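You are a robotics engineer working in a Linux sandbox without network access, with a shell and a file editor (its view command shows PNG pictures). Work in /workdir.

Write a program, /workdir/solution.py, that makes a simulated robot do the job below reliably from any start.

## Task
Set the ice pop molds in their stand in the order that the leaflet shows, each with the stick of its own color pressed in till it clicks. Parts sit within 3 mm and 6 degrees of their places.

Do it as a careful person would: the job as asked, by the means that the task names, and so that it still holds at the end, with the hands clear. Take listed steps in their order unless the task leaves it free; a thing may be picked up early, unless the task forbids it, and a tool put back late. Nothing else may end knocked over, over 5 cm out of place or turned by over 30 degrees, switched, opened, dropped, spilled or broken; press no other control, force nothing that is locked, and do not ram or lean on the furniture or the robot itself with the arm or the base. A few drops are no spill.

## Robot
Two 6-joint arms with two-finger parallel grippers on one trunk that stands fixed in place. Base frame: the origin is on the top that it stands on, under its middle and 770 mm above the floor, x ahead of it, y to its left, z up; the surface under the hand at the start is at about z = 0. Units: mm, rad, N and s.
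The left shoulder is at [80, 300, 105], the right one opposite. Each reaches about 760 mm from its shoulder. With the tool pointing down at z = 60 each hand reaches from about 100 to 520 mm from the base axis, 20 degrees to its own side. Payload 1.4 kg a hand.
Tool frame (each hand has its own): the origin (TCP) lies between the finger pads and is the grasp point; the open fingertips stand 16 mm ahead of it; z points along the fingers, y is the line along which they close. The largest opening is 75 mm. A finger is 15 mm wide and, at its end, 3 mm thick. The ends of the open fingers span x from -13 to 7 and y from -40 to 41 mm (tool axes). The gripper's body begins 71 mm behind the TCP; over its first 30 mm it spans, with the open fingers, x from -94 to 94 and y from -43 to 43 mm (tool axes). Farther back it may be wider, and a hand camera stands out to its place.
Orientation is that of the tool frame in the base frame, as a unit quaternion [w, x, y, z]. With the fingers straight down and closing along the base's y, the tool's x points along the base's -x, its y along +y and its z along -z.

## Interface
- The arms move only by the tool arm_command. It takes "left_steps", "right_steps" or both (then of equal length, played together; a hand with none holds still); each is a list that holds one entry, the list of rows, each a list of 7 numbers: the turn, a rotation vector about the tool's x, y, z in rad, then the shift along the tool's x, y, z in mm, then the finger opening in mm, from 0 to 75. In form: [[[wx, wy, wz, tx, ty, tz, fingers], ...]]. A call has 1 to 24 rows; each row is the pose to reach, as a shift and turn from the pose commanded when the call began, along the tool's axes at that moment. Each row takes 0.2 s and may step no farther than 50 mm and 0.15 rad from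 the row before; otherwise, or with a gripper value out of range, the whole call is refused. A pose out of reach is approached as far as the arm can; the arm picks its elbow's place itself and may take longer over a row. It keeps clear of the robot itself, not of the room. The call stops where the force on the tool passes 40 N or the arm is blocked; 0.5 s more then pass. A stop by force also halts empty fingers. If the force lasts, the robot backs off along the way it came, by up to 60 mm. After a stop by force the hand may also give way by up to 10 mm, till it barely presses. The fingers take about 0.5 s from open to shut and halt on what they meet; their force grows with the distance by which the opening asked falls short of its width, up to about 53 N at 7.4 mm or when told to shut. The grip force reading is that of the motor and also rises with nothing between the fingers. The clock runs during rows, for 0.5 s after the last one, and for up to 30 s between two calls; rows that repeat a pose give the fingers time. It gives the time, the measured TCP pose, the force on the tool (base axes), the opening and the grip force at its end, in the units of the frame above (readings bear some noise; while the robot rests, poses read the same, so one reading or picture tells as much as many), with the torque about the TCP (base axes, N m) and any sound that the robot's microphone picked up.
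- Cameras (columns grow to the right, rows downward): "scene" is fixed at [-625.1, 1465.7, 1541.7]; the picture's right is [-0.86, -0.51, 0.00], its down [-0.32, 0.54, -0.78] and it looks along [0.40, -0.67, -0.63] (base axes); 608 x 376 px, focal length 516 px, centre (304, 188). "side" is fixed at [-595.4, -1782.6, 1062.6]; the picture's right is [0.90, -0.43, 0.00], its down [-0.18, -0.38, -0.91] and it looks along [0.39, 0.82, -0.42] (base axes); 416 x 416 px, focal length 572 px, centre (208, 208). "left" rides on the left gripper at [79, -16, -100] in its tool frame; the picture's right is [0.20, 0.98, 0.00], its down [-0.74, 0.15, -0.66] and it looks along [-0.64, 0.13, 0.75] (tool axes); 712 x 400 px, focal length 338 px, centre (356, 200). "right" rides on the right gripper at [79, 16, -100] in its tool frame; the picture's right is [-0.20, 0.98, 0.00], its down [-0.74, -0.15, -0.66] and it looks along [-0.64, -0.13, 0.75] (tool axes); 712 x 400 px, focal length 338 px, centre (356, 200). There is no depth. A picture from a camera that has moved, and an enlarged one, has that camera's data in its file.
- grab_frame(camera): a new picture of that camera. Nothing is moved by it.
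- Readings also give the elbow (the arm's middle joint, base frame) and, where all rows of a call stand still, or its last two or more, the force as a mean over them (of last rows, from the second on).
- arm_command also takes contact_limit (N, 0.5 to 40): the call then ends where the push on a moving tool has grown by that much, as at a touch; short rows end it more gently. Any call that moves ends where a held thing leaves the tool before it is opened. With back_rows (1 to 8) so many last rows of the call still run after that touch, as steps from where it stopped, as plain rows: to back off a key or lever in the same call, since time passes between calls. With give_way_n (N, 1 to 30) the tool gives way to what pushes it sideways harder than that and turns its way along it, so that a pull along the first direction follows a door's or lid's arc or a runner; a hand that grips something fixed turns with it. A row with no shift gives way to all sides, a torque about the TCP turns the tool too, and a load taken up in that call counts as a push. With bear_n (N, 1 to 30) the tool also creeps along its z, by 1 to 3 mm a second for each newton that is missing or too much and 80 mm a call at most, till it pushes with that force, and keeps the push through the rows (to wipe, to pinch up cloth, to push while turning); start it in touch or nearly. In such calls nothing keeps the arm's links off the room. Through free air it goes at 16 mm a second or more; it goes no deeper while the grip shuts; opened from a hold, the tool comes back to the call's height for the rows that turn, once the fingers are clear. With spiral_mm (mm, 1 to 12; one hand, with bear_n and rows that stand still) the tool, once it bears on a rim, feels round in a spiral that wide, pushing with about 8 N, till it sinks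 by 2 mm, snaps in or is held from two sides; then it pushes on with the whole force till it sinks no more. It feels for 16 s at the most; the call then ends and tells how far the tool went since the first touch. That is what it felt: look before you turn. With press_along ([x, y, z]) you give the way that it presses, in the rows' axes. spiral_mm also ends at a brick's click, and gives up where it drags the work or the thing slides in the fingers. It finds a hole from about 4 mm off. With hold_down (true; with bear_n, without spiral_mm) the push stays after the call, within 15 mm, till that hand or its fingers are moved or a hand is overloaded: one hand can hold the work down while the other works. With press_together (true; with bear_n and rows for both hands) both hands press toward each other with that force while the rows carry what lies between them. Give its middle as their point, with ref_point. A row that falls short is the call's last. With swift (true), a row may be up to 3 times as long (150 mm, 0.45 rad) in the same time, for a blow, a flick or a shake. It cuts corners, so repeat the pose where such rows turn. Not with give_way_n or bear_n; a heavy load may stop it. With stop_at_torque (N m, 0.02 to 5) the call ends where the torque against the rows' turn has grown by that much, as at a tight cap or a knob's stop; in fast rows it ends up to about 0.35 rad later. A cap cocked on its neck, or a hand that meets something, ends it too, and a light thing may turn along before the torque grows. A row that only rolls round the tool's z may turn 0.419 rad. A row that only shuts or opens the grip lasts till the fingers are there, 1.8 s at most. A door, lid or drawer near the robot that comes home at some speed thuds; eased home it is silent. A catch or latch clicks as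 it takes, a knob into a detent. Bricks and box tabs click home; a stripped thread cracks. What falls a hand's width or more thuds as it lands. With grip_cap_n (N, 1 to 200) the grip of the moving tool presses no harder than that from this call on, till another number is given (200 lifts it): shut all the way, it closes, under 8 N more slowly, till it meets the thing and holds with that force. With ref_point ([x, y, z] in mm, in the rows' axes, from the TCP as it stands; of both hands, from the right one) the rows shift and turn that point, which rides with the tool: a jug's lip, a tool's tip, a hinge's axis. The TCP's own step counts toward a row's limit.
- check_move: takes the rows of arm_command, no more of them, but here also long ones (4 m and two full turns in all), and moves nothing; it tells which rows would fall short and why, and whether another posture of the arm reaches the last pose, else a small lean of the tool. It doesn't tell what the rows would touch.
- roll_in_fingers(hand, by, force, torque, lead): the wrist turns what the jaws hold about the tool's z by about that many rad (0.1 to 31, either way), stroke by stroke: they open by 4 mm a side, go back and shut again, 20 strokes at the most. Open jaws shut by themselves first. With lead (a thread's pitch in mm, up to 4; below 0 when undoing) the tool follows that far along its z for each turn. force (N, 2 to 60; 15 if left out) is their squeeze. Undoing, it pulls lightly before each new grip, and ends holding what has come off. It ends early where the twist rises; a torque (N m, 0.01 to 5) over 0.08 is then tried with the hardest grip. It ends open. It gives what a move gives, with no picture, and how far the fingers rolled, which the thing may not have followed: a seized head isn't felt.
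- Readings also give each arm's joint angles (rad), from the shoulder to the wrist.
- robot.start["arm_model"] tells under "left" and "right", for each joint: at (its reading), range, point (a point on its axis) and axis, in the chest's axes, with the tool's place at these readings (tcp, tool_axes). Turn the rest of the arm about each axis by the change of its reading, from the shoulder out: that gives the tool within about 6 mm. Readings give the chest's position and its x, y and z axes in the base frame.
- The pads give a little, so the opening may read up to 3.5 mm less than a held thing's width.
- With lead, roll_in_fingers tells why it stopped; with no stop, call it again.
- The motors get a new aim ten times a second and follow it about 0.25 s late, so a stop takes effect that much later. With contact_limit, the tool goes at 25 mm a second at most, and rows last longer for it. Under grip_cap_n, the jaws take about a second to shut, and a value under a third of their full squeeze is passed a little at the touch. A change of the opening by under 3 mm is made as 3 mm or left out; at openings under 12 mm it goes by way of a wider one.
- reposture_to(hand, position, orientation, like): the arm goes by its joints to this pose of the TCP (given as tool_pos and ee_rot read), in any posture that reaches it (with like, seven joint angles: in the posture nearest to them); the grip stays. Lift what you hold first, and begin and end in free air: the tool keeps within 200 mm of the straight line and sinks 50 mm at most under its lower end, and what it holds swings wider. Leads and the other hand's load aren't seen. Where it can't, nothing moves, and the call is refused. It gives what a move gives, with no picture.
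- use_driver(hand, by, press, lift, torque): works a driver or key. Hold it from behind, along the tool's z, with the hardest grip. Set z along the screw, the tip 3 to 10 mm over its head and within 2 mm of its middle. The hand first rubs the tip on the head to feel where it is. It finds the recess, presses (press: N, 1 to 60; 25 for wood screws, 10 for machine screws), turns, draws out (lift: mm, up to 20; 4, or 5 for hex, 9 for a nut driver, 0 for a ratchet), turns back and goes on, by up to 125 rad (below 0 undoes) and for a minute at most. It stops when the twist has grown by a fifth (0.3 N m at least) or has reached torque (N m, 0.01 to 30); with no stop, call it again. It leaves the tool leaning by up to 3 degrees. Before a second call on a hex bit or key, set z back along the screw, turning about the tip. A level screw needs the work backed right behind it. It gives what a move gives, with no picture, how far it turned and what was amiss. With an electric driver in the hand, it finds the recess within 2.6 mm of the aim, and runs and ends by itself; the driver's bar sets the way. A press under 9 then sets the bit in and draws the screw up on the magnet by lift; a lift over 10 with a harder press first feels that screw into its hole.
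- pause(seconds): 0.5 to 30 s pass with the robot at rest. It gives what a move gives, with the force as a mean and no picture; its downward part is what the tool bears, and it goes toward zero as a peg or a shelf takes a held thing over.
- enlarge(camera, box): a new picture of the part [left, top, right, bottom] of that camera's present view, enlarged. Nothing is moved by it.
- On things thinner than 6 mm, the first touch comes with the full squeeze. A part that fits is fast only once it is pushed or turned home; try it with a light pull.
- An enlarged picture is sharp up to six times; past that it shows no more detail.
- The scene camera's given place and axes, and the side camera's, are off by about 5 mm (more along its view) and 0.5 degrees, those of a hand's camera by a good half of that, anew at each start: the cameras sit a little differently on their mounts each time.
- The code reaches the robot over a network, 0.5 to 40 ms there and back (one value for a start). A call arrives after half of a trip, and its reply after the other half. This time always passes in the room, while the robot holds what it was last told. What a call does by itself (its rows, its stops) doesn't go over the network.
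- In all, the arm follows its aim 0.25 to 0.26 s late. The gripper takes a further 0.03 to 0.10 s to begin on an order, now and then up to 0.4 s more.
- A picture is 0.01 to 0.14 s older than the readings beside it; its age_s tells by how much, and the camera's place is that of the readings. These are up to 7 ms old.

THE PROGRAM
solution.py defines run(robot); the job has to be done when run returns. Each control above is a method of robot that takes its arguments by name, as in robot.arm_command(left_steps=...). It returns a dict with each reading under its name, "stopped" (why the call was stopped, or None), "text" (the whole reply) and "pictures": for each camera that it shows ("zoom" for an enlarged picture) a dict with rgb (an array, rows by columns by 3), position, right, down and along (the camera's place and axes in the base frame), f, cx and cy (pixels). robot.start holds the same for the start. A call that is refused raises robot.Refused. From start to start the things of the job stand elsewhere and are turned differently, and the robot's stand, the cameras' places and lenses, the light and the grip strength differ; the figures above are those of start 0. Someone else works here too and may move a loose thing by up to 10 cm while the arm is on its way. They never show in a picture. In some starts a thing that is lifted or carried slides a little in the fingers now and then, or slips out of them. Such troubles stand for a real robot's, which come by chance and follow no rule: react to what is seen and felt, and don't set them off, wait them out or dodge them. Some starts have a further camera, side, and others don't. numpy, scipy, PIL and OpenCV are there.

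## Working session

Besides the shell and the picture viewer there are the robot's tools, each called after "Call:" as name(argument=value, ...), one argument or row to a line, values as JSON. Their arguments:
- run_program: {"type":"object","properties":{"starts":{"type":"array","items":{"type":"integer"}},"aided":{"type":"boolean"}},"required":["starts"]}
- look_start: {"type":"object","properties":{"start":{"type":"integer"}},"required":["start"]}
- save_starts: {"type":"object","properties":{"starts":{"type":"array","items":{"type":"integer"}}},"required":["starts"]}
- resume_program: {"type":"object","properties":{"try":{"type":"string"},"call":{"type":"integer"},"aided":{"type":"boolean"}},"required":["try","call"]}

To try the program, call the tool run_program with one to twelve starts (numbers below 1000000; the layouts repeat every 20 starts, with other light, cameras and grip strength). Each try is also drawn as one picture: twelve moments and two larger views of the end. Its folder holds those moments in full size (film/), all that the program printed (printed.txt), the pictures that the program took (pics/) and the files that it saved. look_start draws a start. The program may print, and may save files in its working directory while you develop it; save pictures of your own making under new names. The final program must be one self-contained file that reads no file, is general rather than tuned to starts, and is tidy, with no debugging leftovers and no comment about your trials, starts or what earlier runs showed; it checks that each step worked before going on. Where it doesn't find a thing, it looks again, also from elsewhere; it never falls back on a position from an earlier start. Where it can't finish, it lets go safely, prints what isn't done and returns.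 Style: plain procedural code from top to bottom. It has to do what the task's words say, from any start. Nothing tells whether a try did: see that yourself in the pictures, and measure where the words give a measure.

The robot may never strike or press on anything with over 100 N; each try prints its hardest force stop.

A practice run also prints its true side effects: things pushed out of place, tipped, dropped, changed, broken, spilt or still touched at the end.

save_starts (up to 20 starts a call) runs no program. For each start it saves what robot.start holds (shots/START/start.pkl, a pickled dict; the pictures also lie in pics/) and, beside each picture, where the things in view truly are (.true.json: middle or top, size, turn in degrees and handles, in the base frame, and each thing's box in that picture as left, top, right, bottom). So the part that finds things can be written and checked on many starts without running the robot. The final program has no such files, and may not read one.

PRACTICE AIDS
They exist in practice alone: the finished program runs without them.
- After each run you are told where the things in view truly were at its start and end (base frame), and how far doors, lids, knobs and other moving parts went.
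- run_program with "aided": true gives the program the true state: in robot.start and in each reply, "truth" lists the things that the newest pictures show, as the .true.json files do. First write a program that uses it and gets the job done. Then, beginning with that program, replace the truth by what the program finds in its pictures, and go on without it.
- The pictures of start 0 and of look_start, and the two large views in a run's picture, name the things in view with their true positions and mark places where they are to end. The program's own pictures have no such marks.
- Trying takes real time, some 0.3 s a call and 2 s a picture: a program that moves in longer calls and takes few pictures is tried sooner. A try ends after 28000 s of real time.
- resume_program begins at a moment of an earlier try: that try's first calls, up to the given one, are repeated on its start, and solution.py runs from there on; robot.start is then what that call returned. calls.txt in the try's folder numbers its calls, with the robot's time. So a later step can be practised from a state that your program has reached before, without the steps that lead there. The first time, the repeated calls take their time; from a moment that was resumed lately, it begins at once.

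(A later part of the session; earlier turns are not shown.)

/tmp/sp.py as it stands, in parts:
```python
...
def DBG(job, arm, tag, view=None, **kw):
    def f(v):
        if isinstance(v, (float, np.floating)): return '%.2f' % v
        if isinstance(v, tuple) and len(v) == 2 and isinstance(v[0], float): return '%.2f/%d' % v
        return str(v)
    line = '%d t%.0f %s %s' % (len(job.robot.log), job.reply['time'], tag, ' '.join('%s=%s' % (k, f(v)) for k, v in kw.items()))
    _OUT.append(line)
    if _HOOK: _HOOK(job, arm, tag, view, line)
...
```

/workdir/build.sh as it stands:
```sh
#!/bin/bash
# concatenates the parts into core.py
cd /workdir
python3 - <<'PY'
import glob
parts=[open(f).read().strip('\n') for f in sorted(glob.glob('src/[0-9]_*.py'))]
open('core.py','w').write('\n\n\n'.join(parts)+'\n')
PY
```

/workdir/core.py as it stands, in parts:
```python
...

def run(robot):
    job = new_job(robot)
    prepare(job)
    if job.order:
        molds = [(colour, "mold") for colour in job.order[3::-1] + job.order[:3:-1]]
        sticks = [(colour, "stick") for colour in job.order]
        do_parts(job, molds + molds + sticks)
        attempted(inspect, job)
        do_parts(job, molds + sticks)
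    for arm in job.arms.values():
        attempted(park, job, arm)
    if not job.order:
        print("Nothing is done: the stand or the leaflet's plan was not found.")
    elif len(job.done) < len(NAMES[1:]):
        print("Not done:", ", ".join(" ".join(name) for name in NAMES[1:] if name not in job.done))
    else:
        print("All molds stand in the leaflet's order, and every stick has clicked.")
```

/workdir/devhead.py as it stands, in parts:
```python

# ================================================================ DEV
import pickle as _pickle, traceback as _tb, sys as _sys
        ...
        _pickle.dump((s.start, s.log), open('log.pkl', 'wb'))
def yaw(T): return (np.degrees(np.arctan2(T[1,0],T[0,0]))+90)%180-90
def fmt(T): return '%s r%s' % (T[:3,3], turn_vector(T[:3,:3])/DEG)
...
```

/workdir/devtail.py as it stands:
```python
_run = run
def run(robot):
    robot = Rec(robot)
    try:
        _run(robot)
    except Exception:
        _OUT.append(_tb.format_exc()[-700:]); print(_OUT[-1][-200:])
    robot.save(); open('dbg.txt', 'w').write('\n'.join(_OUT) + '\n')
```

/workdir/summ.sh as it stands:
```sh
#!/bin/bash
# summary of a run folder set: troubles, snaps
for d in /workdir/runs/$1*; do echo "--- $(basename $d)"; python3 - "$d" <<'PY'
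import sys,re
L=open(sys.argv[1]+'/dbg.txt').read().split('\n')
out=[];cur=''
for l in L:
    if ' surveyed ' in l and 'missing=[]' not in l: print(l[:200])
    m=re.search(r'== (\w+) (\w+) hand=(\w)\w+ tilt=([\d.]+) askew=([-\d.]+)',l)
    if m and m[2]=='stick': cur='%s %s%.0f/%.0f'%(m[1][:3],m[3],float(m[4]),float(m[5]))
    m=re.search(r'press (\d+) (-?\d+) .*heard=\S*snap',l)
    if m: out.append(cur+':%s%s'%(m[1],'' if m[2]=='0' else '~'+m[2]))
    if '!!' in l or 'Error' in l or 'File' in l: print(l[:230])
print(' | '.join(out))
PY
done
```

Call:
run_program(
  starts=[20,21,22,23,33,34,35,36],
)

```text
start 20: the program crashed; ended at 14 s after 12 calls; force stops 0; side effects: none; picture: runs/033_start20/film.png
truly, at the start (base frame, mm): red ice pop mold middle [315.0, 230.0, 53.0], turned -90.0 degrees; orange ice pop mold middle [237.0, 380.0, 53.0], turned -90.0 degrees; yellow ice pop mold middle [393.0, 305.0, 53.0], turned -90.0 degrees; green ice pop mold middle [237.0, 230.0, 53.0], turned -90.0 degrees; teal ice pop mold middle [315.0, 380.0, 53.0], turned -90.0 degrees; blue ice pop mold middle [393.0, 230.0, 53.0], turned -90.0 degrees; purple ice pop mold middle [237.0, 305.0, 53.0], turned -90.0 degrees; pink ice pop mold middle [393.0, 380.0, 53.0], turned -90.0 degrees; red ice pop stick middle [237.0, -360.0, 66.0], turned -90.0 degrees; orange ice pop stick middle [392.0, -285.0, 66.0], turned -90.0 degrees; yellow ice pop stick middle [316.0, -210.0, 66.0], turned -90.0 degrees; green ice pop stick middle [392.0, -360.0, 66.0], turned -90.0 degrees; teal ice pop stick middle [236.0, -210.0, 66.0], turned -90.0 degrees; blue ice pop stick middle [316.0, -360.0, 66.0], turned -90.0 degrees; purple ice pop stick middle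 [392.0, -210.0, 66.0], turned -90.0 degrees; pink ice pop stick middle [237.0, -285.0, 66.0], turned -90.0 degrees
truly, at the end (base frame, mm): red ice pop mold middle [315.0, 230.0, 53.0], turned -90.0 degrees; orange ice pop mold middle [237.0, 380.0, 53.0], turned -90.0 degrees; yellow ice pop mold middle [393.0, 305.0, 53.0], turned -90.0 degrees; green ice pop mold middle [237.0, 230.0, 53.0], turned -90.0 degrees; teal ice pop mold middle [315.0, 380.0, 53.0], turned -90.0 degrees; blue ice pop mold middle [393.0, 230.0, 53.0], turned -90.0 degrees; purple ice pop mold middle [237.0, 305.0, 53.0], turned -90.0 degrees; pink ice pop mold middle [393.0, 380.0, 53.0], turned -90.0 degrees; red ice pop stick middle [237.0, -360.0, 66.0], turned -90.0 degrees; orange ice pop stick middle [392.0, -285.0, 66.0], turned -90.0 degrees; yellow ice pop stick middle [316.0, -210.0, 66.0], turned -90.0 degrees; green ice pop stick middle [392.0, -360.0, 66.0], turned -90.0 degrees; teal ice pop stick middle [236.0, -210.0, 66.0], turned -90.0 degrees; blue ice pop stick middle [316.0, -360.0, 66.0], turned -90.0 degrees; purple ice pop stick middle [392.0, -210.0, 66.0], turned -90.0 degrees; pink ice pop stick middle [237.0, -285.0, 66.0], turned -90.0 degrees
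Traceback (most recent call last):
  File "solution.py", line 1852, in run
    _run(robot)
    ~~~~^^^^^^^
  File "solution.py", line 1796, in run
    prepare(job)
    ~~~~~~~^^^^^
  File "solution.py", line 1735, in prepare
    attempted(survey, job, arm, lookouts)
    ~~~~~~~~~^^^^^^^^^^^^^^^^^^^^^^^^^^^^
  File "solution.py", line 1707, in attempted
    step(job, *details)
    ~~~~^^^^^^^^^^^^^^^
  File "solution.py", line 1228, in survey
    DBG(job, arm, 'survey', view=view, n=len(job.things), stand=view.seen.get('stand'))
    ^^^
NameError: name 'DBG' is not defined. Did you mean: 'DEG'?

During handling of the above exception, another exception occurred:

Traceback (most recent call last):
  File "solution.py", line 1854, in run
    _OUT.append(_tb.format_exc()[-700:]); print(_OUT[-1][-200:])
    ^^^^
NameError: name '_OUT' is not defined. Did you mean: 'MOUTH'?

start 21: the program crashed; ended at 13 s after 12 calls; force stops 0; side effects: none; picture: runs/033_start21/film.png
truly, at the start (base frame, mm): red ice pop mold middle [315.0, 230.0, 53.0], turned -90.0 degrees; orange ice pop mold middle [237.0, 380.0, 53.0], turned -90.0 degrees; yellow ice pop mold middle [393.0, 305.0, 53.0], turned -90.0 degrees; green ice pop mold middle [237.0, 230.0, 53.0], turned -90.0 degrees; teal ice pop mold middle [315.0, 380.0, 53.0], turned -90.0 degrees; blue ice pop mold middle [393.0, 230.0, 53.0], turned -90.0 degrees; purple ice pop mold middle [237.0, 305.0, 53.0], turned -90.0 degrees; pink ice pop mold middle [393.0, 380.0, 53.0], turned -90.0 degrees; red ice pop stick middle [237.0, -360.0, 66.0], turned -90.0 degrees; orange ice pop stick middle [392.0, -286.0, 66.0], turned -90.0 degrees; yellow ice pop stick middle [316.0, -210.0, 66.0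], turned -90.0 degrees; green ice pop stick middle [392.0, -360.0, 66.0], turned -90.0 degrees; teal ice pop stick middle [236.0, -210.0, 66.0], turned -90.0 degrees; blue ice pop stick middle [316.0, -360.0, 66.0], turned -90.0 degrees; purple ice pop stick middle [392.0, -210.0, 66.0], turned -90.0 degrees; pink ice pop stick middle [237.0, -285.0, 66.0], turned -90.0 degrees
truly, at the end (base frame, mm): red ice pop mold middle [315.0, 230.0, 53.0], turned -90.0 degrees; orange ice pop mold middle [237.0, 380.0, 53.0], turned -90.0 degrees; yellow ice pop mold middle [393.0, 305.0, 53.0], turned -90.0 degrees; green ice pop mold middle [237.0, 230.0, 53.0], turned -90.0 degrees; teal ice pop mold middle [315.0, 380.0, 53.0], turned -90.0 degrees; blue ice pop mold middle [393.0, 230.0, 53.0], turned -90.0 degrees; purple ice pop mold middle [237.0, 305.0, 53.0], turned -90.0 degrees; pink ice pop mold middle [393.0, 380.0, 53.0], turned -90.0 degrees; red ice pop stick middle [237.0, -360.0, 66.0], turned -90.0 degrees; orange ice pop stick middle [393.0, -285.0, 66.0], turned -90.0 degrees; yellow ice pop stick middle [316.0, -210.0, 66.0], turned -90.0 degrees; green ice pop stick middle [392.0, -360.0, 66.0], turned -90.0 degrees; teal ice pop stick middle [236.0, -210.0, 66.0], turned -90.0 degrees; blue ice pop stick middle [316.0, -360.0, 66.0], turned -90.0 degrees; purple ice pop stick middle [392.0, -210.0, 66.0], turned -90.0 degrees; pink ice pop stick middle [237.0, -285.0, 66.0], turned -90.0 degrees
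Traceback (most recent call last):
  File "solution.py", line 1852, in run
    _run(robot)
    ~~~~^^^^^^^
  File "solution.py", line 1796, in run
    prepare(job)
    ~~~~~~~^^^^^
  File "solution.py", line 1735, in prepare
    attempted(survey, job, arm, lookouts)
    ~~~~~~~~~^^^^^^^^^^^^^^^^^^^^^^^^^^^^
  File "solution.py", line 1707, in attempted
    step(job, *details)
    ~~~~^^^^^^^^^^^^^^^
  File "solution.py", line 1228, in survey
    DBG(job, arm, 'survey', view=view, n=len(job.things), stand=view.seen.get('stand'))
    ^^^
NameError: name 'DBG' is not defined. Did you mean: 'DEG'?

During handling of the above exception, another exception occurred:

Traceback (most recent call last):
  File "solution.py", line 1854, in run
    _OUT.append(_tb.format_exc()[-700:]); print(_OUT[-1][-200:])
    ^^^^
NameError: name '_OUT' is not defined. Did you mean: 'MOUTH'?

start 22: the program crashed; ended at 13 s after 12 calls; force stops 0; side effects: none; picture: runs/033_start22/film.png
truly, at the start (base frame, mm): red ice pop mold middle [315.0, 230.0, 53.0], turned -90.0 degrees; orange ice pop mold middle [237.0, 380.0, 53.0], turned -90.0 degrees; yellow ice pop mold middle [393.0, 305.0, 53.0], turned -90.0 degrees; green ice pop mold middle [237.0, 230.0, 53.0], turned -90.0 degrees; teal ice pop mold middle [315.0, 380.0, 53.0], turned -90.0 degrees; blue ice pop mold middle [393.0, 230.0, 53.0], turned -90.0 degrees; purple ice pop mold middle [237.0, 305.0, 53.0], turned -90.0 degrees; pink ice pop mold middle [393.0, 380.0, 53.0], turned -90.0 degrees; red ice pop stick middle [237.0, -360.0, 66.0], turned -90.0 degrees; orange ice pop stick middle [392.0, -285.0, 66.0], turned -90.0 degrees; yellow ice pop stick middle [316.0, -210.0, 66.0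], turned -90.0 degrees; green ice pop stick middle [392.0, -360.0, 66.0], turned -90.0 degrees; teal ice pop stick middle [236.0, -210.0, 66.0], turned -90.0 degrees; blue ice pop stick middle [316.0, -360.0, 66.0], turned -90.0 degrees; purple ice pop stick middle [392.0, -210.0, 66.0], turned -90.0 degrees; pink ice pop stick middle [237.0, -285.0, 66.0], turned -90.0 degrees
truly, at the end (base frame, mm): red ice pop mold middle [315.0, 230.0, 53.0], turned -90.0 degrees; orange ice pop mold middle [237.0, 380.0, 53.0], turned -90.0 degrees; yellow ice pop mold middle [393.0, 305.0, 53.0], turned -90.0 degrees; green ice pop mold middle [237.0, 230.0, 53.0], turned -90.0 degrees; teal ice pop mold middle [315.0, 380.0, 53.0], turned -90.0 degrees; blue ice pop mold middle [393.0, 230.0, 53.0], turned -90.0 degrees; purple ice pop mold middle [237.0, 305.0, 53.0], turned -90.0 degrees; pink ice pop mold middle [393.0, 380.0, 53.0], turned -90.0 degrees; red ice pop stick middle [237.0, -360.0, 66.0], turned -90.0 degrees; orange ice pop stick middle [392.0, -285.0, 66.0], turned -90.0 degrees; yellow ice pop stick middle [316.0, -210.0, 66.0], turned -90.0 degrees; green ice pop stick middle [392.0, -360.0, 66.0], turned -90.0 degrees; teal ice pop stick middle [236.0, -210.0, 66.0], turned -90.0 degrees; blue ice pop stick middle [316.0, -360.0, 66.0], turned -90.0 degrees; purple ice pop stick middle [392.0, -210.0, 66.0], turned -90.0 degrees; pink ice pop stick middle [237.0, -285.0, 66.0], turned -90.0 degrees
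Traceback (most recent call last):
  File "solution.py", line 1852, in run
    _run(robot)
    ~~~~^^^^^^^
  File "solution.py", line 1796, in run
    prepare(job)
    ~~~~~~~^^^^^
  File "solution.py", line 1735, in prepare
    attempted(survey, job, arm, lookouts)
    ~~~~~~~~~^^^^^^^^^^^^^^^^^^^^^^^^^^^^
  File "solution.py", line 1707, in attempted
    step(job, *details)
    ~~~~^^^^^^^^^^^^^^^
  File "solution.py", line 1228, in survey
    DBG(job, arm, 'survey', view=view, n=len(job.things), stand=view.seen.get('stand'))
    ^^^
NameError: name 'DBG' is not defined. Did you mean: 'DEG'?

During handling of the above exception, another exception occurred:

Traceback (most recent call last):
  File "solution.py", line 1854, in run
    _OUT.append(_tb.format_exc()[-700:]); print(_OUT[-1][-200:])
    ^^^^
NameError: name '_OUT' is not defined. Did you mean: 'MOUTH'?

start 23: the program crashed; ended at 16 s after 14 calls; force stops 0; side effects: none; picture: runs/033_start23/film.png
truly, at the start (base frame, mm): red ice pop mold middle [315.0, 230.0, 53.0], turned -90.0 degrees; orange ice pop mold middle [237.0, 380.0, 53.0], turned -90.0 degrees; yellow ice pop mold middle [393.0, 305.0, 53.0], turned -90.0 degrees; green ice pop mold middle [237.0, 230.0, 53.0], turned -90.0 degrees; teal ice pop mold middle [315.0, 380.0, 53.0], turned -90.0 degrees; blue ice pop mold middle [393.0, 230.0, 53.0], turned -90.0 degrees; purple ice pop mold middle [237.0, 305.0, 53.0], turned -90.0 degrees; pink ice pop mold middle [393.0, 380.0, 53.0], turned -90.0 degrees; red ice pop stick middle [237.0, -360.0, 66.0], turned -90.0 degrees; orange ice pop stick middle [392.0, -286.0, 66.0], turned -90.0 degrees; yellow ice pop stick middle [316.0, -210.0, 66.0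], turned -90.0 degrees; green ice pop stick middle [392.0, -360.0, 66.0], turned -90.0 degrees; teal ice pop stick middle [236.0, -210.0, 66.0], turned -90.0 degrees; blue ice pop stick middle [316.0, -360.0, 66.0], turned -90.0 degrees; purple ice pop stick middle [392.0, -210.0, 66.0], turned -90.0 degrees; pink ice pop stick middle [237.0, -285.0, 66.0], turned -90.0 degrees
truly, at the end (base frame, mm): red ice pop mold middle [315.0, 230.0, 53.0], turned -90.0 degrees; orange ice pop mold middle [237.0, 380.0, 53.0], turned -90.0 degrees; yellow ice pop mold middle [393.0, 305.0, 53.0], turned -90.0 degrees; green ice pop mold middle [237.0, 230.0, 53.0], turned -90.0 degrees; teal ice pop mold middle [315.0, 380.0, 53.0], turned -90.0 degrees; blue ice pop mold middle [393.0, 230.0, 53.0], turned -90.0 degrees; purple ice pop mold middle [237.0, 305.0, 53.0], turned -90.0 degrees; pink ice pop mold middle [393.0, 380.0, 53.0], turned -90.0 degrees; red ice pop stick middle [237.0, -360.0, 66.0], turned -90.0 degrees; orange ice pop stick middle [392.0, -285.0, 66.0], turned -90.0 degrees; yellow ice pop stick middle [316.0, -210.0, 66.0], turned -90.0 degrees; green ice pop stick middle [392.0, -360.0, 66.0], turned -90.0 degrees; teal ice pop stick middle [236.0, -210.0, 66.0], turned -90.0 degrees; blue ice pop stick middle [316.0, -360.0, 66.0], turned -90.0 degrees; purple ice pop stick middle [392.0, -210.0, 66.0], turned -90.0 degrees; pink ice pop stick middle [237.0, -285.0, 66.0], turned -90.0 degrees
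Traceback (most recent call last):
  File "solution.py", line 1852, in run
    _run(robot)
    ~~~~^^^^^^^
  File "solution.py", line 1796, in run
    prepare(job)
    ~~~~~~~^^^^^
  File "solution.py", line 1735, in prepare
    attempted(survey, job, arm, lookouts)
    ~~~~~~~~~^^^^^^^^^^^^^^^^^^^^^^^^^^^^
  File "solution.py", line 1707, in attempted
    step(job, *details)
    ~~~~^^^^^^^^^^^^^^^
  File "solution.py", line 1228, in survey
    DBG(job, arm, 'survey', view=view, n=len(job.things), stand=view.seen.get('stand'))
    ^^^
NameError: name 'DBG' is not defined. Did you mean: 'DEG'?

During handling of the above exception, another exception occurred:

Traceback (most recent call last):
  File "solution.py", line 1854, in run
    _OUT.append(_tb.format_exc()[-700:]); print(_OUT[-1][-200:])
    ^^^^
NameError: name '_OUT' is not defined. Did you mean: 'MOUTH'?

start 33: the program crashed; ended at 13 s after 12 calls; force stops 0; side effects: none; picture: runs/033_start33/film.png
truly, at the start (base frame, mm): red ice pop mold middle [315.0, 230.0, 53.0], turned -90.0 degrees; orange ice pop mold middle [237.0, 380.0, 53.0], turned -90.0 degrees; yellow ice pop mold middle [393.0, 305.0, 53.0], turned -90.0 degrees; green ice pop mold middle [237.0, 230.0, 53.0], turned -90.0 degrees; teal ice pop mold middle [315.0, 380.0, 53.0], turned -90.0 degrees; blue ice pop mold middle [393.0, 230.0, 53.0], turned -90.0 degrees; purple ice pop mold middle [237.0, 305.0, 53.0], turned -90.0 degrees; pink ice pop mold middle [393.0, 380.0, 53.0], turned -90.0 degrees; red ice pop stick middle [237.0, -360.0, 66.0], turned -90.0 degrees; orange ice pop stick middle [392.0, -285.0, 66.0], turned -90.0 degrees; yellow ice pop stick middle [316.0, -210.0, 66.0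], turned -90.0 degrees; green ice pop stick middle [392.0, -360.0, 66.0], turned -90.0 degrees; teal ice pop stick middle [236.0, -210.0, 66.0], turned -90.0 degrees; blue ice pop stick middle [316.0, -360.0, 66.0], turned -90.0 degrees; purple ice pop stick middle [392.0, -210.0, 66.0], turned -90.0 degrees; pink ice pop stick middle [237.0, -285.0, 66.0], turned -90.0 degrees
truly, at the end (base frame, mm): red ice pop mold middle [315.0, 230.0, 53.0], turned -90.0 degrees; orange ice pop mold middle [237.0, 380.0, 53.0], turned -90.0 degrees; yellow ice pop mold middle [393.0, 305.0, 53.0], turned -90.0 degrees; green ice pop mold middle [237.0, 230.0, 53.0], turned -90.0 degrees; teal ice pop mold middle [315.0, 380.0, 53.0], turned -90.0 degrees; blue ice pop mold middle [393.0, 230.0, 53.0], turned -90.0 degrees; purple ice pop mold middle [237.0, 305.0, 53.0], turned -90.0 degrees; pink ice pop mold middle [393.0, 380.0, 53.0], turned -90.0 degrees; red ice pop stick middle [237.0, -360.0, 66.0], turned -90.0 degrees; orange ice pop stick middle [392.0, -285.0, 66.0], turned -90.0 degrees; yellow ice pop stick middle [316.0, -210.0, 66.0], turned -90.0 degrees; green ice pop stick middle [392.0, -360.0, 66.0], turned -90.0 degrees; teal ice pop stick middle [236.0, -210.0, 66.0], turned -90.0 degrees; blue ice pop stick middle [316.0, -360.0, 66.0], turned -90.0 degrees; purple ice pop stick middle [392.0, -210.0, 66.0], turned -90.0 degrees; pink ice pop stick middle [237.0, -285.0, 66.0], turned -90.0 degrees
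Traceback (most recent call last):
  File "solution.py", line 1852, in run
    _run(robot)
    ~~~~^^^^^^^
  File "solution.py", line 1796, in run
    prepare(job)
    ~~~~~~~^^^^^
  File "solution.py", line 1735, in prepare
    attempted(survey, job, arm, lookouts)
    ~~~~~~~~~^^^^^^^^^^^^^^^^^^^^^^^^^^^^
  File "solution.py", line 1707, in attempted
    step(job, *details)
    ~~~~^^^^^^^^^^^^^^^
  File "solution.py", line 1228, in survey
    DBG(job, arm, 'survey', view=view, n=len(job.things), stand=view.seen.get('stand'))
    ^^^
NameError: name 'DBG' is not defined. Did you mean: 'DEG'?

During handling of the above exception, another exception occurred:

Traceback (most recent call last):
  File "solution.py", line 1854, in run
    _OUT.append(_tb.format_exc()[-700:]); print(_OUT[-1][-200:])
    ^^^^
NameError: name '_OUT' is not defined. Did you mean: 'MOUTH'?

start 34: the program crashed; ended at 13 s after 12 calls; force stops 0; side effects: none; picture: runs/033_start34/film.png
truly, at the start (base frame, mm): red ice pop mold middle [315.0, 230.0, 53.0], turned -90.0 degrees; orange ice pop mold middle [237.0, 380.0, 53.0], turned -90.0 degrees; yellow ice pop mold middle [393.0, 305.0, 53.0], turned -90.0 degrees; green ice pop mold middle [237.0, 230.0, 53.0], turned -90.0 degrees; teal ice pop mold middle [315.0, 380.0, 53.0], turned -90.0 degrees; blue ice pop mold middle [393.0, 230.0, 53.0], turned -90.0 degrees; purple ice pop mold middle [237.0, 305.0, 53.0], turned -90.0 degrees; pink ice pop mold middle [393.0, 380.0, 53.0], turned -90.0 degrees; red ice pop stick middle [237.0, -360.0, 66.0], turned -90.0 degrees; orange ice pop stick middle [394.0, -285.0, 66.0], turned -90.0 degrees; yellow ice pop stick middle [316.0, -210.0, 66.0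], turned -90.0 degrees; green ice pop stick middle [392.0, -360.0, 66.0], turned -90.0 degrees; teal ice pop stick middle [236.0, -210.0, 66.0], turned -90.0 degrees; blue ice pop stick middle [316.0, -360.0, 66.0], turned -90.0 degrees; purple ice pop stick middle [392.0, -210.0, 66.0], turned -90.0 degrees; pink ice pop stick middle [237.0, -285.0, 66.0], turned -90.0 degrees
truly, at the end (base frame, mm): red ice pop mold middle [315.0, 230.0, 53.0], turned -90.0 degrees; orange ice pop mold middle [237.0, 380.0, 53.0], turned -90.0 degrees; yellow ice pop mold middle [393.0, 305.0, 53.0], turned -90.0 degrees; green ice pop mold middle [237.0, 230.0, 53.0], turned -90.0 degrees; teal ice pop mold middle [315.0, 380.0, 53.0], turned -90.0 degrees; blue ice pop mold middle [393.0, 230.0, 53.0], turned -90.0 degrees; purple ice pop mold middle [237.0, 305.0, 53.0], turned -90.0 degrees; pink ice pop mold middle [393.0, 380.0, 53.0], turned -90.0 degrees; red ice pop stick middle [237.0, -360.0, 66.0], turned -90.0 degrees; orange ice pop stick middle [394.0, -285.0, 66.0], turned -90.0 degrees; yellow ice pop stick middle [316.0, -210.0, 66.0], turned -90.0 degrees; green ice pop stick middle [392.0, -360.0, 66.0], turned -90.0 degrees; teal ice pop stick middle [236.0, -210.0, 66.0], turned -90.0 degrees; blue ice pop stick middle [316.0, -360.0, 66.0], turned -90.0 degrees; purple ice pop stick middle [392.0, -210.0, 66.0], turned -90.0 degrees; pink ice pop stick middle [237.0, -285.0, 66.0], turned -90.0 degrees
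Traceback (most recent call last):
  File "solution.py", line 1852, in run
    _run(robot)
    ~~~~^^^^^^^
  File "solution.py", line 1796, in run
    prepare(job)
    ~~~~~~~^^^^^
  File "solution.py", line 1735, in prepare
    attempted(survey, job, arm, lookouts)
    ~~~~~~~~~^^^^^^^^^^^^^^^^^^^^^^^^^^^^
  File "solution.py", line 1707, in attempted
    step(job, *details)
    ~~~~^^^^^^^^^^^^^^^
  File "solution.py", line 1228, in survey
    DBG(job, arm, 'survey', view=view, n=len(job.things), stand=view.seen.get('stand'))
    ^^^
NameError: name 'DBG' is not defined. Did you mean: 'DEG'?

During handling of the above exception, another exception occurred:

Traceback (most recent call last):
  File "solution.py", line 1854, in run
    _OUT.append(_tb.format_exc()[-700:]); print(_OUT[-1][-200:])
    ^^^^
NameError: name '_OUT' is not defined. Did you mean: 'MOUTH'?

start 35: the program crashed; ended at 17 s after 14 calls; force stops 0; side effects: none; picture: runs/033_start35/film.png
truly, at the start (base frame, mm): red ice pop mold middle [315.0, 230.0, 53.0], turned -90.0 degrees; orange ice pop mold middle [237.0, 380.0, 53.0], turned -90.0 degrees; yellow ice pop mold middle [393.0, 305.0, 53.0], turned -90.0 degrees; green ice pop mold middle [237.0, 230.0, 53.0], turned -90.0 degrees; teal ice pop mold middle [315.0, 380.0, 53.0], turned -90.0 degrees; blue ice pop mold middle [393.0, 230.0, 53.0], turned -90.0 degrees; purple ice pop mold middle [237.0, 305.0, 53.0], turned -90.0 degrees; pink ice pop mold middle [393.0, 380.0, 53.0], turned -90.0 degrees; red ice pop stick middle [237.0, -360.0, 66.0], turned -90.0 degrees; orange ice pop stick middle [392.0, -284.0, 66.0], turned -90.0 degrees; yellow ice pop stick middle [316.0, -210.0, 66.0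], turned -90.0 degrees; green ice pop stick middle [392.0, -360.0, 66.0], turned -90.0 degrees; teal ice pop stick middle [236.0, -210.0, 66.0], turned -90.0 degrees; blue ice pop stick middle [316.0, -360.0, 66.0], turned -90.0 degrees; purple ice pop stick middle [392.0, -210.0, 66.0], turned -90.0 degrees; pink ice pop stick middle [237.0, -285.0, 66.0], turned -90.0 degrees
truly, at the end (base frame, mm): red ice pop mold middle [315.0, 230.0, 53.0], turned -90.0 degrees; orange ice pop mold middle [237.0, 380.0, 53.0], turned -90.0 degrees; yellow ice pop mold middle [393.0, 305.0, 53.0], turned -90.0 degrees; green ice pop mold middle [237.0, 230.0, 53.0], turned -90.0 degrees; teal ice pop mold middle [315.0, 380.0, 53.0], turned -90.0 degrees; blue ice pop mold middle [393.0, 230.0, 53.0], turned -90.0 degrees; purple ice pop mold middle [237.0, 305.0, 53.0], turned -90.0 degrees; pink ice pop mold middle [393.0, 380.0, 53.0], turned -90.0 degrees; red ice pop stick middle [237.0, -360.0, 66.0], turned -90.0 degrees; orange ice pop stick middle [392.0, -285.0, 66.0], turned -90.0 degrees; yellow ice pop stick middle [316.0, -210.0, 66.0], turned -90.0 degrees; green ice pop stick middle [392.0, -360.0, 66.0], turned -90.0 degrees; teal ice pop stick middle [236.0, -210.0, 66.0], turned -90.0 degrees; blue ice pop stick middle [316.0, -360.0, 66.0], turned -90.0 degrees; purple ice pop stick middle [392.0, -210.0, 66.0], turned -90.0 degrees; pink ice pop stick middle [237.0, -285.0, 66.0], turned -90.0 degrees
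Traceback (most recent call last):
  File "solution.py", line 1852, in run
    _run(robot)
    ~~~~^^^^^^^
  File "solution.py", line 1796, in run
    prepare(job)
    ~~~~~~~^^^^^
  File "solution.py", line 1735, in prepare
    attempted(survey, job, arm, lookouts)
    ~~~~~~~~~^^^^^^^^^^^^^^^^^^^^^^^^^^^^
  File "solution.py", line 1707, in attempted
    step(job, *details)
    ~~~~^^^^^^^^^^^^^^^
  File "solution.py", line 1228, in survey
    DBG(job, arm, 'survey', view=view, n=len(job.things), stand=view.seen.get('stand'))
    ^^^
NameError: name 'DBG' is not defined. Did you mean: 'DEG'?

During handling of the above exception, another exception occurred:

Traceback (most recent call last):
  File "solution.py", line 1854, in run
    _OUT.append(_tb.format_exc()[-700:]); print(_OUT[-1][-200:])
    ^^^^
NameError: name '_OUT' is not defined. Did you mean: 'MOUTH'?

start 36: the program crashed; ended at 13 s after 12 calls; force stops 0; side effects: none; picture: runs/033_start36/film.png
truly, at the start (base frame, mm): red ice pop mold middle [315.0, 230.0, 53.0], turned -90.0 degrees; orange ice pop mold middle [237.0, 380.0, 53.0], turned -90.0 degrees; yellow ice pop mold middle [393.0, 305.0, 53.0], turned -90.0 degrees; green ice pop mold middle [237.0, 230.0, 53.0], turned -90.0 degrees; teal ice pop mold middle [315.0, 380.0, 53.0], turned -90.0 degrees; blue ice pop mold middle [393.0, 230.0, 53.0], turned -90.0 degrees; purple ice pop mold middle [237.0, 305.0, 53.0], turned -90.0 degrees; pink ice pop mold middle [393.0, 380.0, 53.0], turned -90.0 degrees; red ice pop stick middle [237.0, -360.0, 66.0], turned -90.0 degrees; orange ice pop stick middle [392.0, -285.0, 66.0], turned -90.0 degrees; yellow ice pop stick middle [316.0, -210.0, 66.0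], turned -90.0 degrees; green ice pop stick middle [392.0, -360.0, 66.0], turned -90.0 degrees; teal ice pop stick middle [236.0, -210.0, 66.0], turned -90.0 degrees; blue ice pop stick middle [316.0, -360.0, 66.0], turned -90.0 degrees; purple ice pop stick middle [392.0, -210.0, 66.0], turned -90.0 degrees; pink ice pop stick middle [237.0, -285.0, 66.0], turned -90.0 degrees
truly, at the end (base frame, mm): red ice pop mold middle [315.0, 230.0, 53.0], turned -90.0 degrees; orange ice pop mold middle [237.0, 380.0, 53.0], turned -90.0 degrees; yellow ice pop mold middle [393.0, 305.0, 53.0], turned -90.0 degrees; green ice pop mold middle [237.0, 230.0, 53.0], turned -90.0 degrees; teal ice pop mold middle [315.0, 380.0, 53.0], turned -90.0 degrees; blue ice pop mold middle [393.0, 230.0, 53.0], turned -90.0 degrees; purple ice pop mold middle [237.0, 305.0, 53.0], turned -90.0 degrees; pink ice pop mold middle [393.0, 380.0, 53.0], turned -90.0 degrees; red ice pop stick middle [237.0, -360.0, 66.0], turned -90.0 degrees; orange ice pop stick middle [392.0, -285.0, 66.0], turned -90.0 degrees; yellow ice pop stick middle [316.0, -210.0, 66.0], turned -90.0 degrees; green ice pop stick middle [392.0, -360.0, 66.0], turned -90.0 degrees; teal ice pop stick middle [236.0, -210.0, 66.0], turned -90.0 degrees; blue ice pop stick middle [316.0, -360.0, 66.0], turned -90.0 degrees; purple ice pop stick middle [392.0, -210.0, 66.0], turned -90.0 degrees; pink ice pop stick middle [237.0, -285.0, 66.0], turned -90.0 degrees
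Traceback (most recent call last):
  File "solution.py", line 1852, in run
    _run(robot)
    ~~~~^^^^^^^
  File "solution.py", line 1796, in run
    prepare(job)
    ~~~~~~~^^^^^
  File "solution.py", line 1735, in prepare
    attempted(survey, job, arm, lookouts)
    ~~~~~~~~~^^^^^^^^^^^^^^^^^^^^^^^^^^^^
  File "solution.py", line 1707, in attempted
    step(job, *details)
    ~~~~^^^^^^^^^^^^^^^
  File "solution.py", line 1228, in survey
    DBG(job, arm, 'survey', view=view, n=len(job.things), stand=view.seen.get('stand'))
    ^^^
NameError: name 'DBG' is not defined. Did you mean: 'DEG'?

During handling of the above exception, another exception occurred:

Traceback (most recent call last):
  File "solution.py", line 1854, in run
    _OUT.append(_tb.format_exc()[-700:]); print(_OUT[-1][-200:])
    ^^^^
NameError: name '_OUT' is not defined. Did you mean: 'MOUTH'?
```

```bash
cd /workdir && python3 - <<'EOF'
src=open('runs/032_start10/solution.py').read()
a=src.index('def yaw(T)'); b=src.index('def run(robot):',a)
head=open('devhead.py').read()
print('yaw in head' , 'def yaw' in head, 'def DBG' in head)
a=src.index('# ================================================================ DEV')
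open('devhead.py','w').write('\n\n'+src[a:b])
EOF
cat > undefined.py <<'EOF'
# names that are read but never bound, and top-level names never used
import sys,symtable,builtins,re
src=open(sys.argv[1]).read(); top=symtable.symtable(src,'s','exec')
known={s.get_name() for s in top.get_symbols() if s.is_assigned() or s.is_imported() or s.is_namespace()}|set(dir(builtins))
bad=set()
def walk(t):
    for s in t.get_symbols():
        if s.is_global() and s.is_referenced() and s.get_name() not in known: bad.add((t.get_name(),s.get_name()))
    for c in t.get_children(): walk(c)
walk(top)
if bad: print('UNDEFINED',bad)
if len(sys.argv)>2:
    print('unused:',[n for n in known-set(dir(builtins)) if len(re.findall(r'\b%s\b'%n,src))<2])
sys.exit(bool(bad))
EOF
cat > mk.sh <<'EOF'
#!/bin/bash
cd /workdir; ./build.sh; cat core.py devhead.py devtail.py > solution.py; python3 -c "import solution" && python3 undefined.py solution.py
EOF
./mk.sh; tail -25 solution.py | head -12; SRC=/workdir/solution.py V=1 python3 rep.py 028_start4 | tail -4 | cut -c1-200
```

```text
yaw in head True False
def terr(job, name, arm=None):
    t = tru(job.robot.log[-1][2], name) if not isinstance(job.robot.log[-1][2], tuple) else None
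    if t is None or (arm is None and name not in job.things): return None
    T = job.things[name] if arm is None else tool_now(job, arm) @ arm.held.pose
    e = carried(T, (0, 0, -LENGTH[name[1]] / 2)) - t[0]
    if np.linalg.norm(e) > 8 or t[2] > 10: return '%s TRUE %s' % (e, t)
    return np.r_[e, (yaw(T) - t[1] - 90 + 90) % 180 - 90]
_OUT = []
def DBG(job, arm, tag, view=None, **kw):
    def f(v):
        if isinstance(v, (float, np.floating)): return '%.2f' % v
        if isinstance(v, tuple) and len(v) == 2 and isinstance(v[0], float): return '%.2f/%d' % v
27 t36 survey n=17 stand=0.92/169
27 t36 survey n=17 stand=0.97/89
27 t36 surveyed missing=[] readings=5 kinds=1
DIVERGED at 30 arm_command check_move
```

Call:
run_program(
  starts=[40,41,42,43,53,54],
)

```text
start 40: the program ran to its end; ended at 594 s after 502 calls; force stops 0; side effects: none; picture: runs/034_start40/film.png
truly, at the start (base frame, mm): red ice pop mold middle [315.0, 230.0, 53.0], turned -90.0 degrees; orange ice pop mold middle [237.0, 380.0, 53.0], turned -90.0 degrees; yellow ice pop mold middle [393.0, 305.0, 53.0], turned -90.0 degrees; green ice pop mold middle [237.0, 230.0, 53.0], turned -90.0 degrees; teal ice pop mold middle [315.0, 380.0, 53.0], turned -90.0 degrees; blue ice pop mold middle [393.0, 230.0, 53.0], turned -90.0 degrees; purple ice pop mold middle [237.0, 305.0, 53.0], turned -90.0 degrees; pink ice pop mold middle [393.0, 380.0, 53.0], turned -90.0 degrees; red ice pop stick middle [237.0, -360.0, 66.0], turned -90.0 degrees; orange ice pop stick middle [392.0, -285.0, 66.0], turned -90.0 degrees; yellow ice pop stick middle [316.0, -210.0, 66.0], turned -90.0 degrees; green ice pop stick middle [392.0, -360.0, 66.0], turned -90.0 degrees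; teal ice pop stick middle [236.0, -210.0, 66.0], turned -90.0 degrees; blue ice pop stick middle [316.0, -360.0, 66.0], turned -90.0 degrees; purple ice pop stick middle [392.0, -210.0, 66.0], turned -90.0 degrees; pink ice pop stick middle [237.0, -285.0, 66.0], turned -90.0 degrees
truly, at the end (base frame, mm): red ice pop mold middle [355.0, 109.0, 61.0], turned -90.0 degrees; orange ice pop mold middle [354.0, 42.0, 61.0], turned -90.0 degrees; yellow ice pop mold middle [355.0, -24.0, 61.0], turned -90.0 degrees; green ice pop mold middle [355.0, -89.0, 61.0], turned -91.0 degrees; teal ice pop mold middle [294.0, 108.0, 61.0], turned -90.0 degrees; blue ice pop mold middle [295.0, 42.0, 61.0], turned -90.0 degrees; purple ice pop mold middle [295.0, -24.0, 61.0], turned -90.0 degrees; pink ice pop mold middle [296.0, -89.0, 61.0], turned -89.0 degrees; red ice pop stick middle [355.0, 108.0, 96.0], turned -89.0 degrees; orange ice pop stick middle [354.0, 43.0, 96.0], turned -91.0 degrees; yellow ice pop stick middle [355.0, -23.0, 96.0], turned -90.0 degrees; green ice pop stick middle [355.0, -89.0, 96.0], turned -90.0 degrees; teal ice pop stick middle [294.0, 108.0, 97.0], turned -91.0 degrees; blue ice pop stick middle [295.0, 43.0, 96.0], turned -91.0 degrees; purple ice pop stick middle [295.0, -24.0, 96.0], turned -88.0 degrees; pink ice pop stick middle [296.0, -90.0, 97.0], turned -91.0 degrees
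All molds stand in the leaflet's order, and every stick has clicked.

start 41: the program ran to its end; ended at 555 s after 462 calls; force stops 0; side effects: none; picture: runs/034_start41/film.png
truly, at the start (base frame, mm): red ice pop mold middle [315.0, 230.0, 53.0], turned -90.0 degrees; orange ice pop mold middle [237.0, 380.0, 53.0], turned -90.0 degrees; yellow ice pop mold middle [393.0, 305.0, 53.0], turned -90.0 degrees; green ice pop mold middle [237.0, 230.0, 53.0], turned -90.0 degrees; teal ice pop mold middle [315.0, 380.0, 53.0], turned -90.0 degrees; blue ice pop mold middle [393.0, 230.0, 53.0], turned -90.0 degrees; purple ice pop mold middle [237.0, 305.0, 53.0], turned -90.0 degrees; pink ice pop mold middle [393.0, 380.0, 53.0], turned -90.0 degrees; red ice pop stick middle [237.0, -360.0, 66.0], turned -90.0 degrees; orange ice pop stick middle [392.0, -285.0, 66.0], turned -90.0 degrees; yellow ice pop stick middle [316.0, -210.0, 66.0], turned -90.0 degrees; green ice pop stick middle [392.0, -360.0, 66.0], turned -90.0 degrees; teal ice pop stick middle [236.0, -210.0, 66.0], turned -90.0 degrees; blue ice pop stick middle [316.0, -360.0, 66.0], turned -90.0 degrees; purple ice pop stick middle [392.0, -210.0, 66.0], turned -90.0 degrees; pink ice pop stick middle [237.0, -285.0, 66.0], turned -90.0 degrees
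truly, at the end (base frame, mm): red ice pop mold middle [354.0, 108.0, 61.0], turned -90.0 degrees; orange ice pop mold middle [354.0, 43.0, 61.0], turned -90.0 degrees; yellow ice pop mold middle [354.0, -23.0, 61.0], turned -91.0 degrees; green ice pop mold middle [354.0, -89.0, 61.0], turned -91.0 degrees; teal ice pop mold middle [295.0, 108.0, 61.0], turned -90.0 degrees; blue ice pop mold middle [294.0, 42.0, 61.0], turned -90.0 degrees; purple ice pop mold middle [294.0, -23.0, 61.0], turned -90.0 degrees; pink ice pop mold middle [294.0, -89.0, 61.0], turned -90.0 degrees; red ice pop stick middle [354.0, 109.0, 96.0], turned -89.0 degrees; orange ice pop stick middle [354.0, 43.0, 96.0], turned -89.0 degrees; yellow ice pop stick middle [354.0, -23.0, 96.0], turned -89.0 degrees; green ice pop stick middle [354.0, -90.0, 97.0], turned -92.0 degrees; teal ice pop stick middle [295.0, 109.0, 96.0], turned -91.0 degrees; blue ice pop stick middle [294.0, 43.0, 97.0], turned -90.0 degrees; purple ice pop stick middle [294.0, -23.0, 96.0], turned -90.0 degrees; pink ice pop stick middle [294.0, -89.0, 96.0], turned -89.0 degrees
All molds stand in the leaflet's order, and every stick has clicked.

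start 42: the program ran to its end; ended at 566 s after 480 calls; force stops 0; side effects: none; picture: runs/034_start42/film.png
truly, at the start (base frame, mm): red ice pop mold middle [315.0, 230.0, 53.0], turned -90.0 degrees; orange ice pop mold middle [237.0, 380.0, 53.0], turned -90.0 degrees; yellow ice pop mold middle [393.0, 305.0, 53.0], turned -90.0 degrees; green ice pop mold middle [237.0, 230.0, 53.0], turned -90.0 degrees; teal ice pop mold middle [315.0, 380.0, 53.0], turned -90.0 degrees; blue ice pop mold middle [393.0, 230.0, 53.0], turned -90.0 degrees; purple ice pop mold middle [237.0, 305.0, 53.0], turned -90.0 degrees; pink ice pop mold middle [393.0, 380.0, 53.0], turned -90.0 degrees; red ice pop stick middle [237.0, -360.0, 66.0], turned -90.0 degrees; orange ice pop stick middle [392.0, -285.0, 66.0], turned -90.0 degrees; yellow ice pop stick middle [316.0, -210.0, 66.0], turned -90.0 degrees; green ice pop stick middle [392.0, -360.0, 66.0], turned -90.0 degrees; teal ice pop stick middle [236.0, -210.0, 66.0], turned -90.0 degrees; blue ice pop stick middle [316.0, -360.0, 66.0], turned -90.0 degrees; purple ice pop stick middle [392.0, -210.0, 66.0], turned -90.0 degrees; pink ice pop stick middle [237.0, -285.0, 66.0], turned -90.0 degrees
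truly, at the end (base frame, mm): red ice pop mold middle [354.0, 109.0, 61.0], turned -90.0 degrees; orange ice pop mold middle [354.0, 43.0, 61.0], turned -90.0 degrees; yellow ice pop mold middle [354.0, -23.0, 61.0], turned -90.0 degrees; green ice pop mold middle [354.0, -89.0, 61.0], turned -90.0 degrees; teal ice pop mold middle [295.0, 109.0, 61.0], turned -91.0 degrees; blue ice pop mold middle [295.0, 44.0, 61.0], turned -91.0 degrees; purple ice pop mold middle [294.0, -24.0, 61.0], turned -90.0 degrees; pink ice pop mold middle [295.0, -89.0, 61.0], turned -90.0 degrees; red ice pop stick middle [354.0, 109.0, 97.0], turned -90.0 degrees; orange ice pop stick middle [354.0, 43.0, 97.0], turned -90.0 degrees; yellow ice pop stick middle [354.0, -22.0, 97.0], turned -91.0 degrees; green ice pop stick middle [354.0, -88.0, 97.0], turned -91.0 degrees; teal ice pop stick middle [295.0, 108.0, 97.0], turned -93.0 degrees; blue ice pop stick middle [295.0, 43.0, 96.0], turned -89.0 degrees; purple ice pop stick middle [294.0, -23.0, 97.0], turned -91.0 degrees; pink ice pop stick middle [295.0, -90.0, 96.0], turned -90.0 degrees
All molds stand in the leaflet's order, and every stick has clicked.

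start 43: the program ran to its end; ended at 1507 s after 1236 calls; force stops 2, the hardest at 42 N; side effects: none; picture: runs/034_start43/film.png
truly, at the start (base frame, mm): red ice pop mold middle [315.0, 230.0, 53.0], turned -90.0 degrees; orange ice pop mold middle [237.0, 380.0, 53.0], turned -90.0 degrees; yellow ice pop mold middle [393.0, 305.0, 53.0], turned -90.0 degrees; green ice pop mold middle [237.0, 230.0, 53.0], turned -90.0 degrees; teal ice pop mold middle [315.0, 380.0, 53.0], turned -90.0 degrees; blue ice pop mold middle [393.0, 230.0, 53.0], turned -90.0 degrees; purple ice pop mold middle [237.0, 305.0, 53.0], turned -90.0 degrees; pink ice pop mold middle [393.0, 380.0, 53.0], turned -90.0 degrees; red ice pop stick middle [237.0, -360.0, 66.0], turned -90.0 degrees; orange ice pop stick middle [394.0, -285.0, 66.0], turned -90.0 degrees; yellow ice pop stick middle [316.0, -210.0, 66.0], turned -90.0 degrees; green ice pop stick middle [392.0, -360.0, 66.0], turned -90.0 degrees; teal ice pop stick middle [236.0, -210.0, 66.0], turned -90.0 degrees; blue ice pop stick middle [316.0, -360.0, 66.0], turned -90.0 degrees; purple ice pop stick middle [392.0, -210.0, 66.0], turned -90.0 degrees; pink ice pop stick middle [237.0, -285.0, 66.0], turned -90.0 degrees
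truly, at the end (base frame, mm): red ice pop mold middle [326.0, 42.0, 117.0], turned 90.0 degrees; orange ice pop mold middle [356.0, 42.0, 61.0], turned -90.0 degrees; green ice pop mold middle [356.0, -90.0, 61.0], turned -90.0 degrees; teal ice pop mold middle [296.0, 108.0, 61.0], turned -90.0 degrees; blue ice pop mold middle [295.0, 44.0, 61.0], turned -90.0 degrees; purple ice pop mold middle [295.0, -24.0, 61.0], turned -89.0 degrees; pink ice pop mold middle [296.0, -90.0, 61.0], turned -91.0 degrees; red ice pop stick middle [353.0, 112.0, 86.0], turned -93.0 degrees; orange ice pop stick middle [356.0, 43.0, 97.0], turned -90.0 degrees; yellow ice pop stick middle [356.0, -23.0, 96.0], turned -93.0 degrees; green ice pop stick middle [356.0, -89.0, 97.0], turned -89.0 degrees; teal ice pop stick middle [296.0, 108.0, 96.0], turned -90.0 degrees; blue ice pop stick middle [295.0, 44.0, 96.0], turned -90.0 degrees; purple ice pop stick middle [295.0, -23.0, 96.0], turned -90.0 degrees; pink ice pop stick middle [295.0, -89.0, 97.0], turned -90.0 degrees; water glass middle [445.0, -560.0, 60.0], turned 90.0 degrees
Not done: red stick

start 53: the program ran to its end; ended at 518 s after 437 calls; force stops 0; side effects: none; picture: runs/034_start53/film.png
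truly, at the start (base frame, mm): red ice pop mold middle [315.0, 230.0, 53.0], turned -90.0 degrees; orange ice pop mold middle [237.0, 380.0, 53.0], turned -90.0 degrees; yellow ice pop mold middle [393.0, 305.0, 53.0], turned -90.0 degrees; green ice pop mold middle [237.0, 230.0, 53.0], turned -90.0 degrees; teal ice pop mold middle [315.0, 380.0, 53.0], turned -90.0 degrees; blue ice pop mold middle [393.0, 230.0, 53.0], turned -90.0 degrees; purple ice pop mold middle [237.0, 305.0, 53.0], turned -90.0 degrees; pink ice pop mold middle [393.0, 380.0, 53.0], turned -90.0 degrees; red ice pop stick middle [237.0, -360.0, 66.0], turned -90.0 degrees; orange ice pop stick middle [393.0, -285.0, 66.0], turned -90.0 degrees; yellow ice pop stick middle [316.0, -210.0, 66.0], turned -90.0 degrees; green ice pop stick middle [392.0, -360.0, 66.0], turned -90.0 degrees; teal ice pop stick middle [236.0, -210.0, 66.0], turned -90.0 degrees; blue ice pop stick middle [316.0, -360.0, 66.0], turned -90.0 degrees; purple ice pop stick middle [392.0, -210.0, 66.0], turned -90.0 degrees; pink ice pop stick middle [237.0, -285.0, 66.0], turned -90.0 degrees
truly, at the end (base frame, mm): red ice pop mold middle [354.0, 109.0, 61.0], turned -90.0 degrees; orange ice pop mold middle [354.0, 43.0, 61.0], turned -90.0 degrees; yellow ice pop mold middle [354.0, -23.0, 61.0], turned -90.0 degrees; green ice pop mold middle [354.0, -90.0, 61.0], turned -89.0 degrees; teal ice pop mold middle [294.0, 108.0, 61.0], turned -90.0 degrees; blue ice pop mold middle [295.0, 43.0, 61.0], turned -90.0 degrees; purple ice pop mold middle [295.0, -24.0, 61.0], turned -90.0 degrees; pink ice pop mold middle [294.0, -90.0, 61.0], turned -90.0 degrees; red ice pop stick middle [354.0, 109.0,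 96.0], turned -89.0 degrees; orange ice pop stick middle [354.0, 42.0, 96.0], turned -87.0 degrees; yellow ice pop stick middle [354.0, -23.0, 97.0], turned -90.0 degrees; green ice pop stick middle [354.0, -90.0, 96.0], turned -89.0 degrees; teal ice pop stick middle [294.0, 107.0, 97.0], turned -90.0 degrees; blue ice pop stick middle [295.0, 43.0, 97.0], turned -89.0 degrees; purple ice pop stick middle [295.0, -24.0, 96.0], turned -90.0 degrees; pink ice pop stick middle [294.0, -90.0, 96.0], turned -89.0 degrees
All molds stand in the leaflet's order, and every stick has clicked.

start 54: the program ran to its end; ended at 571 s after 461 calls; force stops 0; side effects: none; picture: runs/034_start54/film.png
truly, at the start (base frame, mm): red ice pop mold middle [315.0, 230.0, 53.0], turned -90.0 degrees; orange ice pop mold middle [237.0, 380.0, 53.0], turned -90.0 degrees; yellow ice pop mold middle [393.0, 305.0, 53.0], turned -90.0 degrees; green ice pop mold middle [237.0, 230.0, 53.0], turned -90.0 degrees; teal ice pop mold middle [315.0, 380.0, 53.0], turned -90.0 degrees; blue ice pop mold middle [393.0, 230.0, 53.0], turned -90.0 degrees; purple ice pop mold middle [237.0, 305.0, 53.0], turned -90.0 degrees; pink ice pop mold middle [393.0, 380.0, 53.0], turned -90.0 degrees; red ice pop stick middle [237.0, -360.0, 66.0], turned -90.0 degrees; orange ice pop stick middle [393.0, -286.0, 66.0], turned -91.0 degrees; yellow ice pop stick middle [316.0, -210.0, 66.0], turned -90.0 degrees; green ice pop stick middle [392.0, -360.0, 66.0], turned -90.0 degrees; teal ice pop stick middle [236.0, -210.0, 66.0], turned -90.0 degrees; blue ice pop stick middle [316.0, -360.0, 66.0], turned -90.0 degrees; purple ice pop stick middle [392.0, -210.0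, 66.0], turned -90.0 degrees; pink ice pop stick middle [237.0, -285.0, 66.0], turned -90.0 degrees
truly, at the end (base frame, mm): red ice pop mold middle [356.0, 108.0, 61.0], turned -90.0 degrees; orange ice pop mold middle [355.0, 42.0, 61.0], turned -90.0 degrees; yellow ice pop mold middle [355.0, -23.0, 61.0], turned -90.0 degrees; green ice pop mold middle [355.0, -89.0, 61.0], turned -90.0 degrees; teal ice pop mold middle [296.0, 108.0, 61.0], turned -90.0 degrees; blue ice pop mold middle [296.0, 43.0, 61.0], turned -91.0 degrees; purple ice pop mold middle [295.0, -24.0, 61.0], turned -90.0 degrees; pink ice pop mold middle [296.0, -90.0, 61.0], turned -90.0 degrees; red ice pop stick middle [356.0, 109.0, 97.0], turned -89.0 degrees; orange ice pop stick middle [355.0, 43.0, 96.0], turned -91.0 degrees; yellow ice pop stick middle [355.0, -24.0, 96.0], turned -88.0 degrees; green ice pop stick middle [355.0, -90.0, 96.0], turned -89.0 degrees; teal ice pop stick middle [296.0, 109.0, 96.0], turned -90.0 degrees; blue ice pop stick middle [296.0, 42.0, 96.0], turned -91.0 degrees; purple ice pop stick middle [295.0, -23.0, 96.0], turned -91.0 degrees; pink ice pop stick middle [296.0, -89.0, 97.0], turned -91.0 degrees
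All molds stand in the leaflet's order, and every stick has clicked.
```

```bash
cd /workdir && ./summ.sh 034 | cut -c1-250
```

```text
--- 034_start40
62 t83 surveyed missing=[('orange', 'stick')] readings=4 kinds=1
red r40/15:22~2 | ora r38/0:22 | yel r30/0:16 | gre r25/0:22 | tea r32/25:16 | blu r30/15:22 | pur r30/0:22~4
--- 034_start41
red r35/15:22 | ora r30/0:22 | yel r22/0:22 | gre r20/0:22~-4 | tea r32/15:16 | pur r22/0:22 | pin r20/0:22
--- 034_start42
red r38/15:22 | ora r28/15:16 | yel r28/0:16 | gre r22/0:16 | tea r30/25:10 | blu r28/15:22~2 | pur r20/15:22 | pin r20/0:22
--- 034_start43
258 t298 !! stand doubted 
259 t303 !! seat_part (('red', 'stick'),): the hand was stopped on its way stop=None truth=None
325 t387 !! seat_part (('red', 'stick'),): it does not click stop=stopped in row 9 (right hand): the arm was blocked; the commanded pose truth=None
395 t462 !! seat_part (('red', 'stick'),): it does not click stop=None truth=None
586 t704 !! search (('red', 'stick'),): it can't be found stop=None truth=None
775 t946 !! search (('red', 'stick'),): it can't be found stop=None truth=None
928 t1121 !! seat_part (('blue', 'stick'),): it does not click stop=None truth=None
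959 t1164 !! seat_part (('blue', 'stick'),): it does not click stop=stopped in row 9 (left hand): the force on the tool passed its limit a truth=None
1233 t1503 !! search (('red', 'stick'),): it can't be found stop=None truth=None
yel r30/0:22 | gre r25/0:10 | tea r35/15:16 | blu l25/0:34 | pur r30/0:22 | pin r25/0:22~2
--- 034_start53
red r32/15:22 | ora r28/0:22 | yel r20/0:16 | gre r20/0:22 | tea r28/15:16 | blu r20/15:10 | pur r20/0:16 | pin r20/0:22
--- 034_start54
red r35/15:22~2 | ora r28/15:28 | yel r28/0:16 | gre r22/0:22 | tea r32/15:22 | blu r28/15:22 | pur r28/0:22
```

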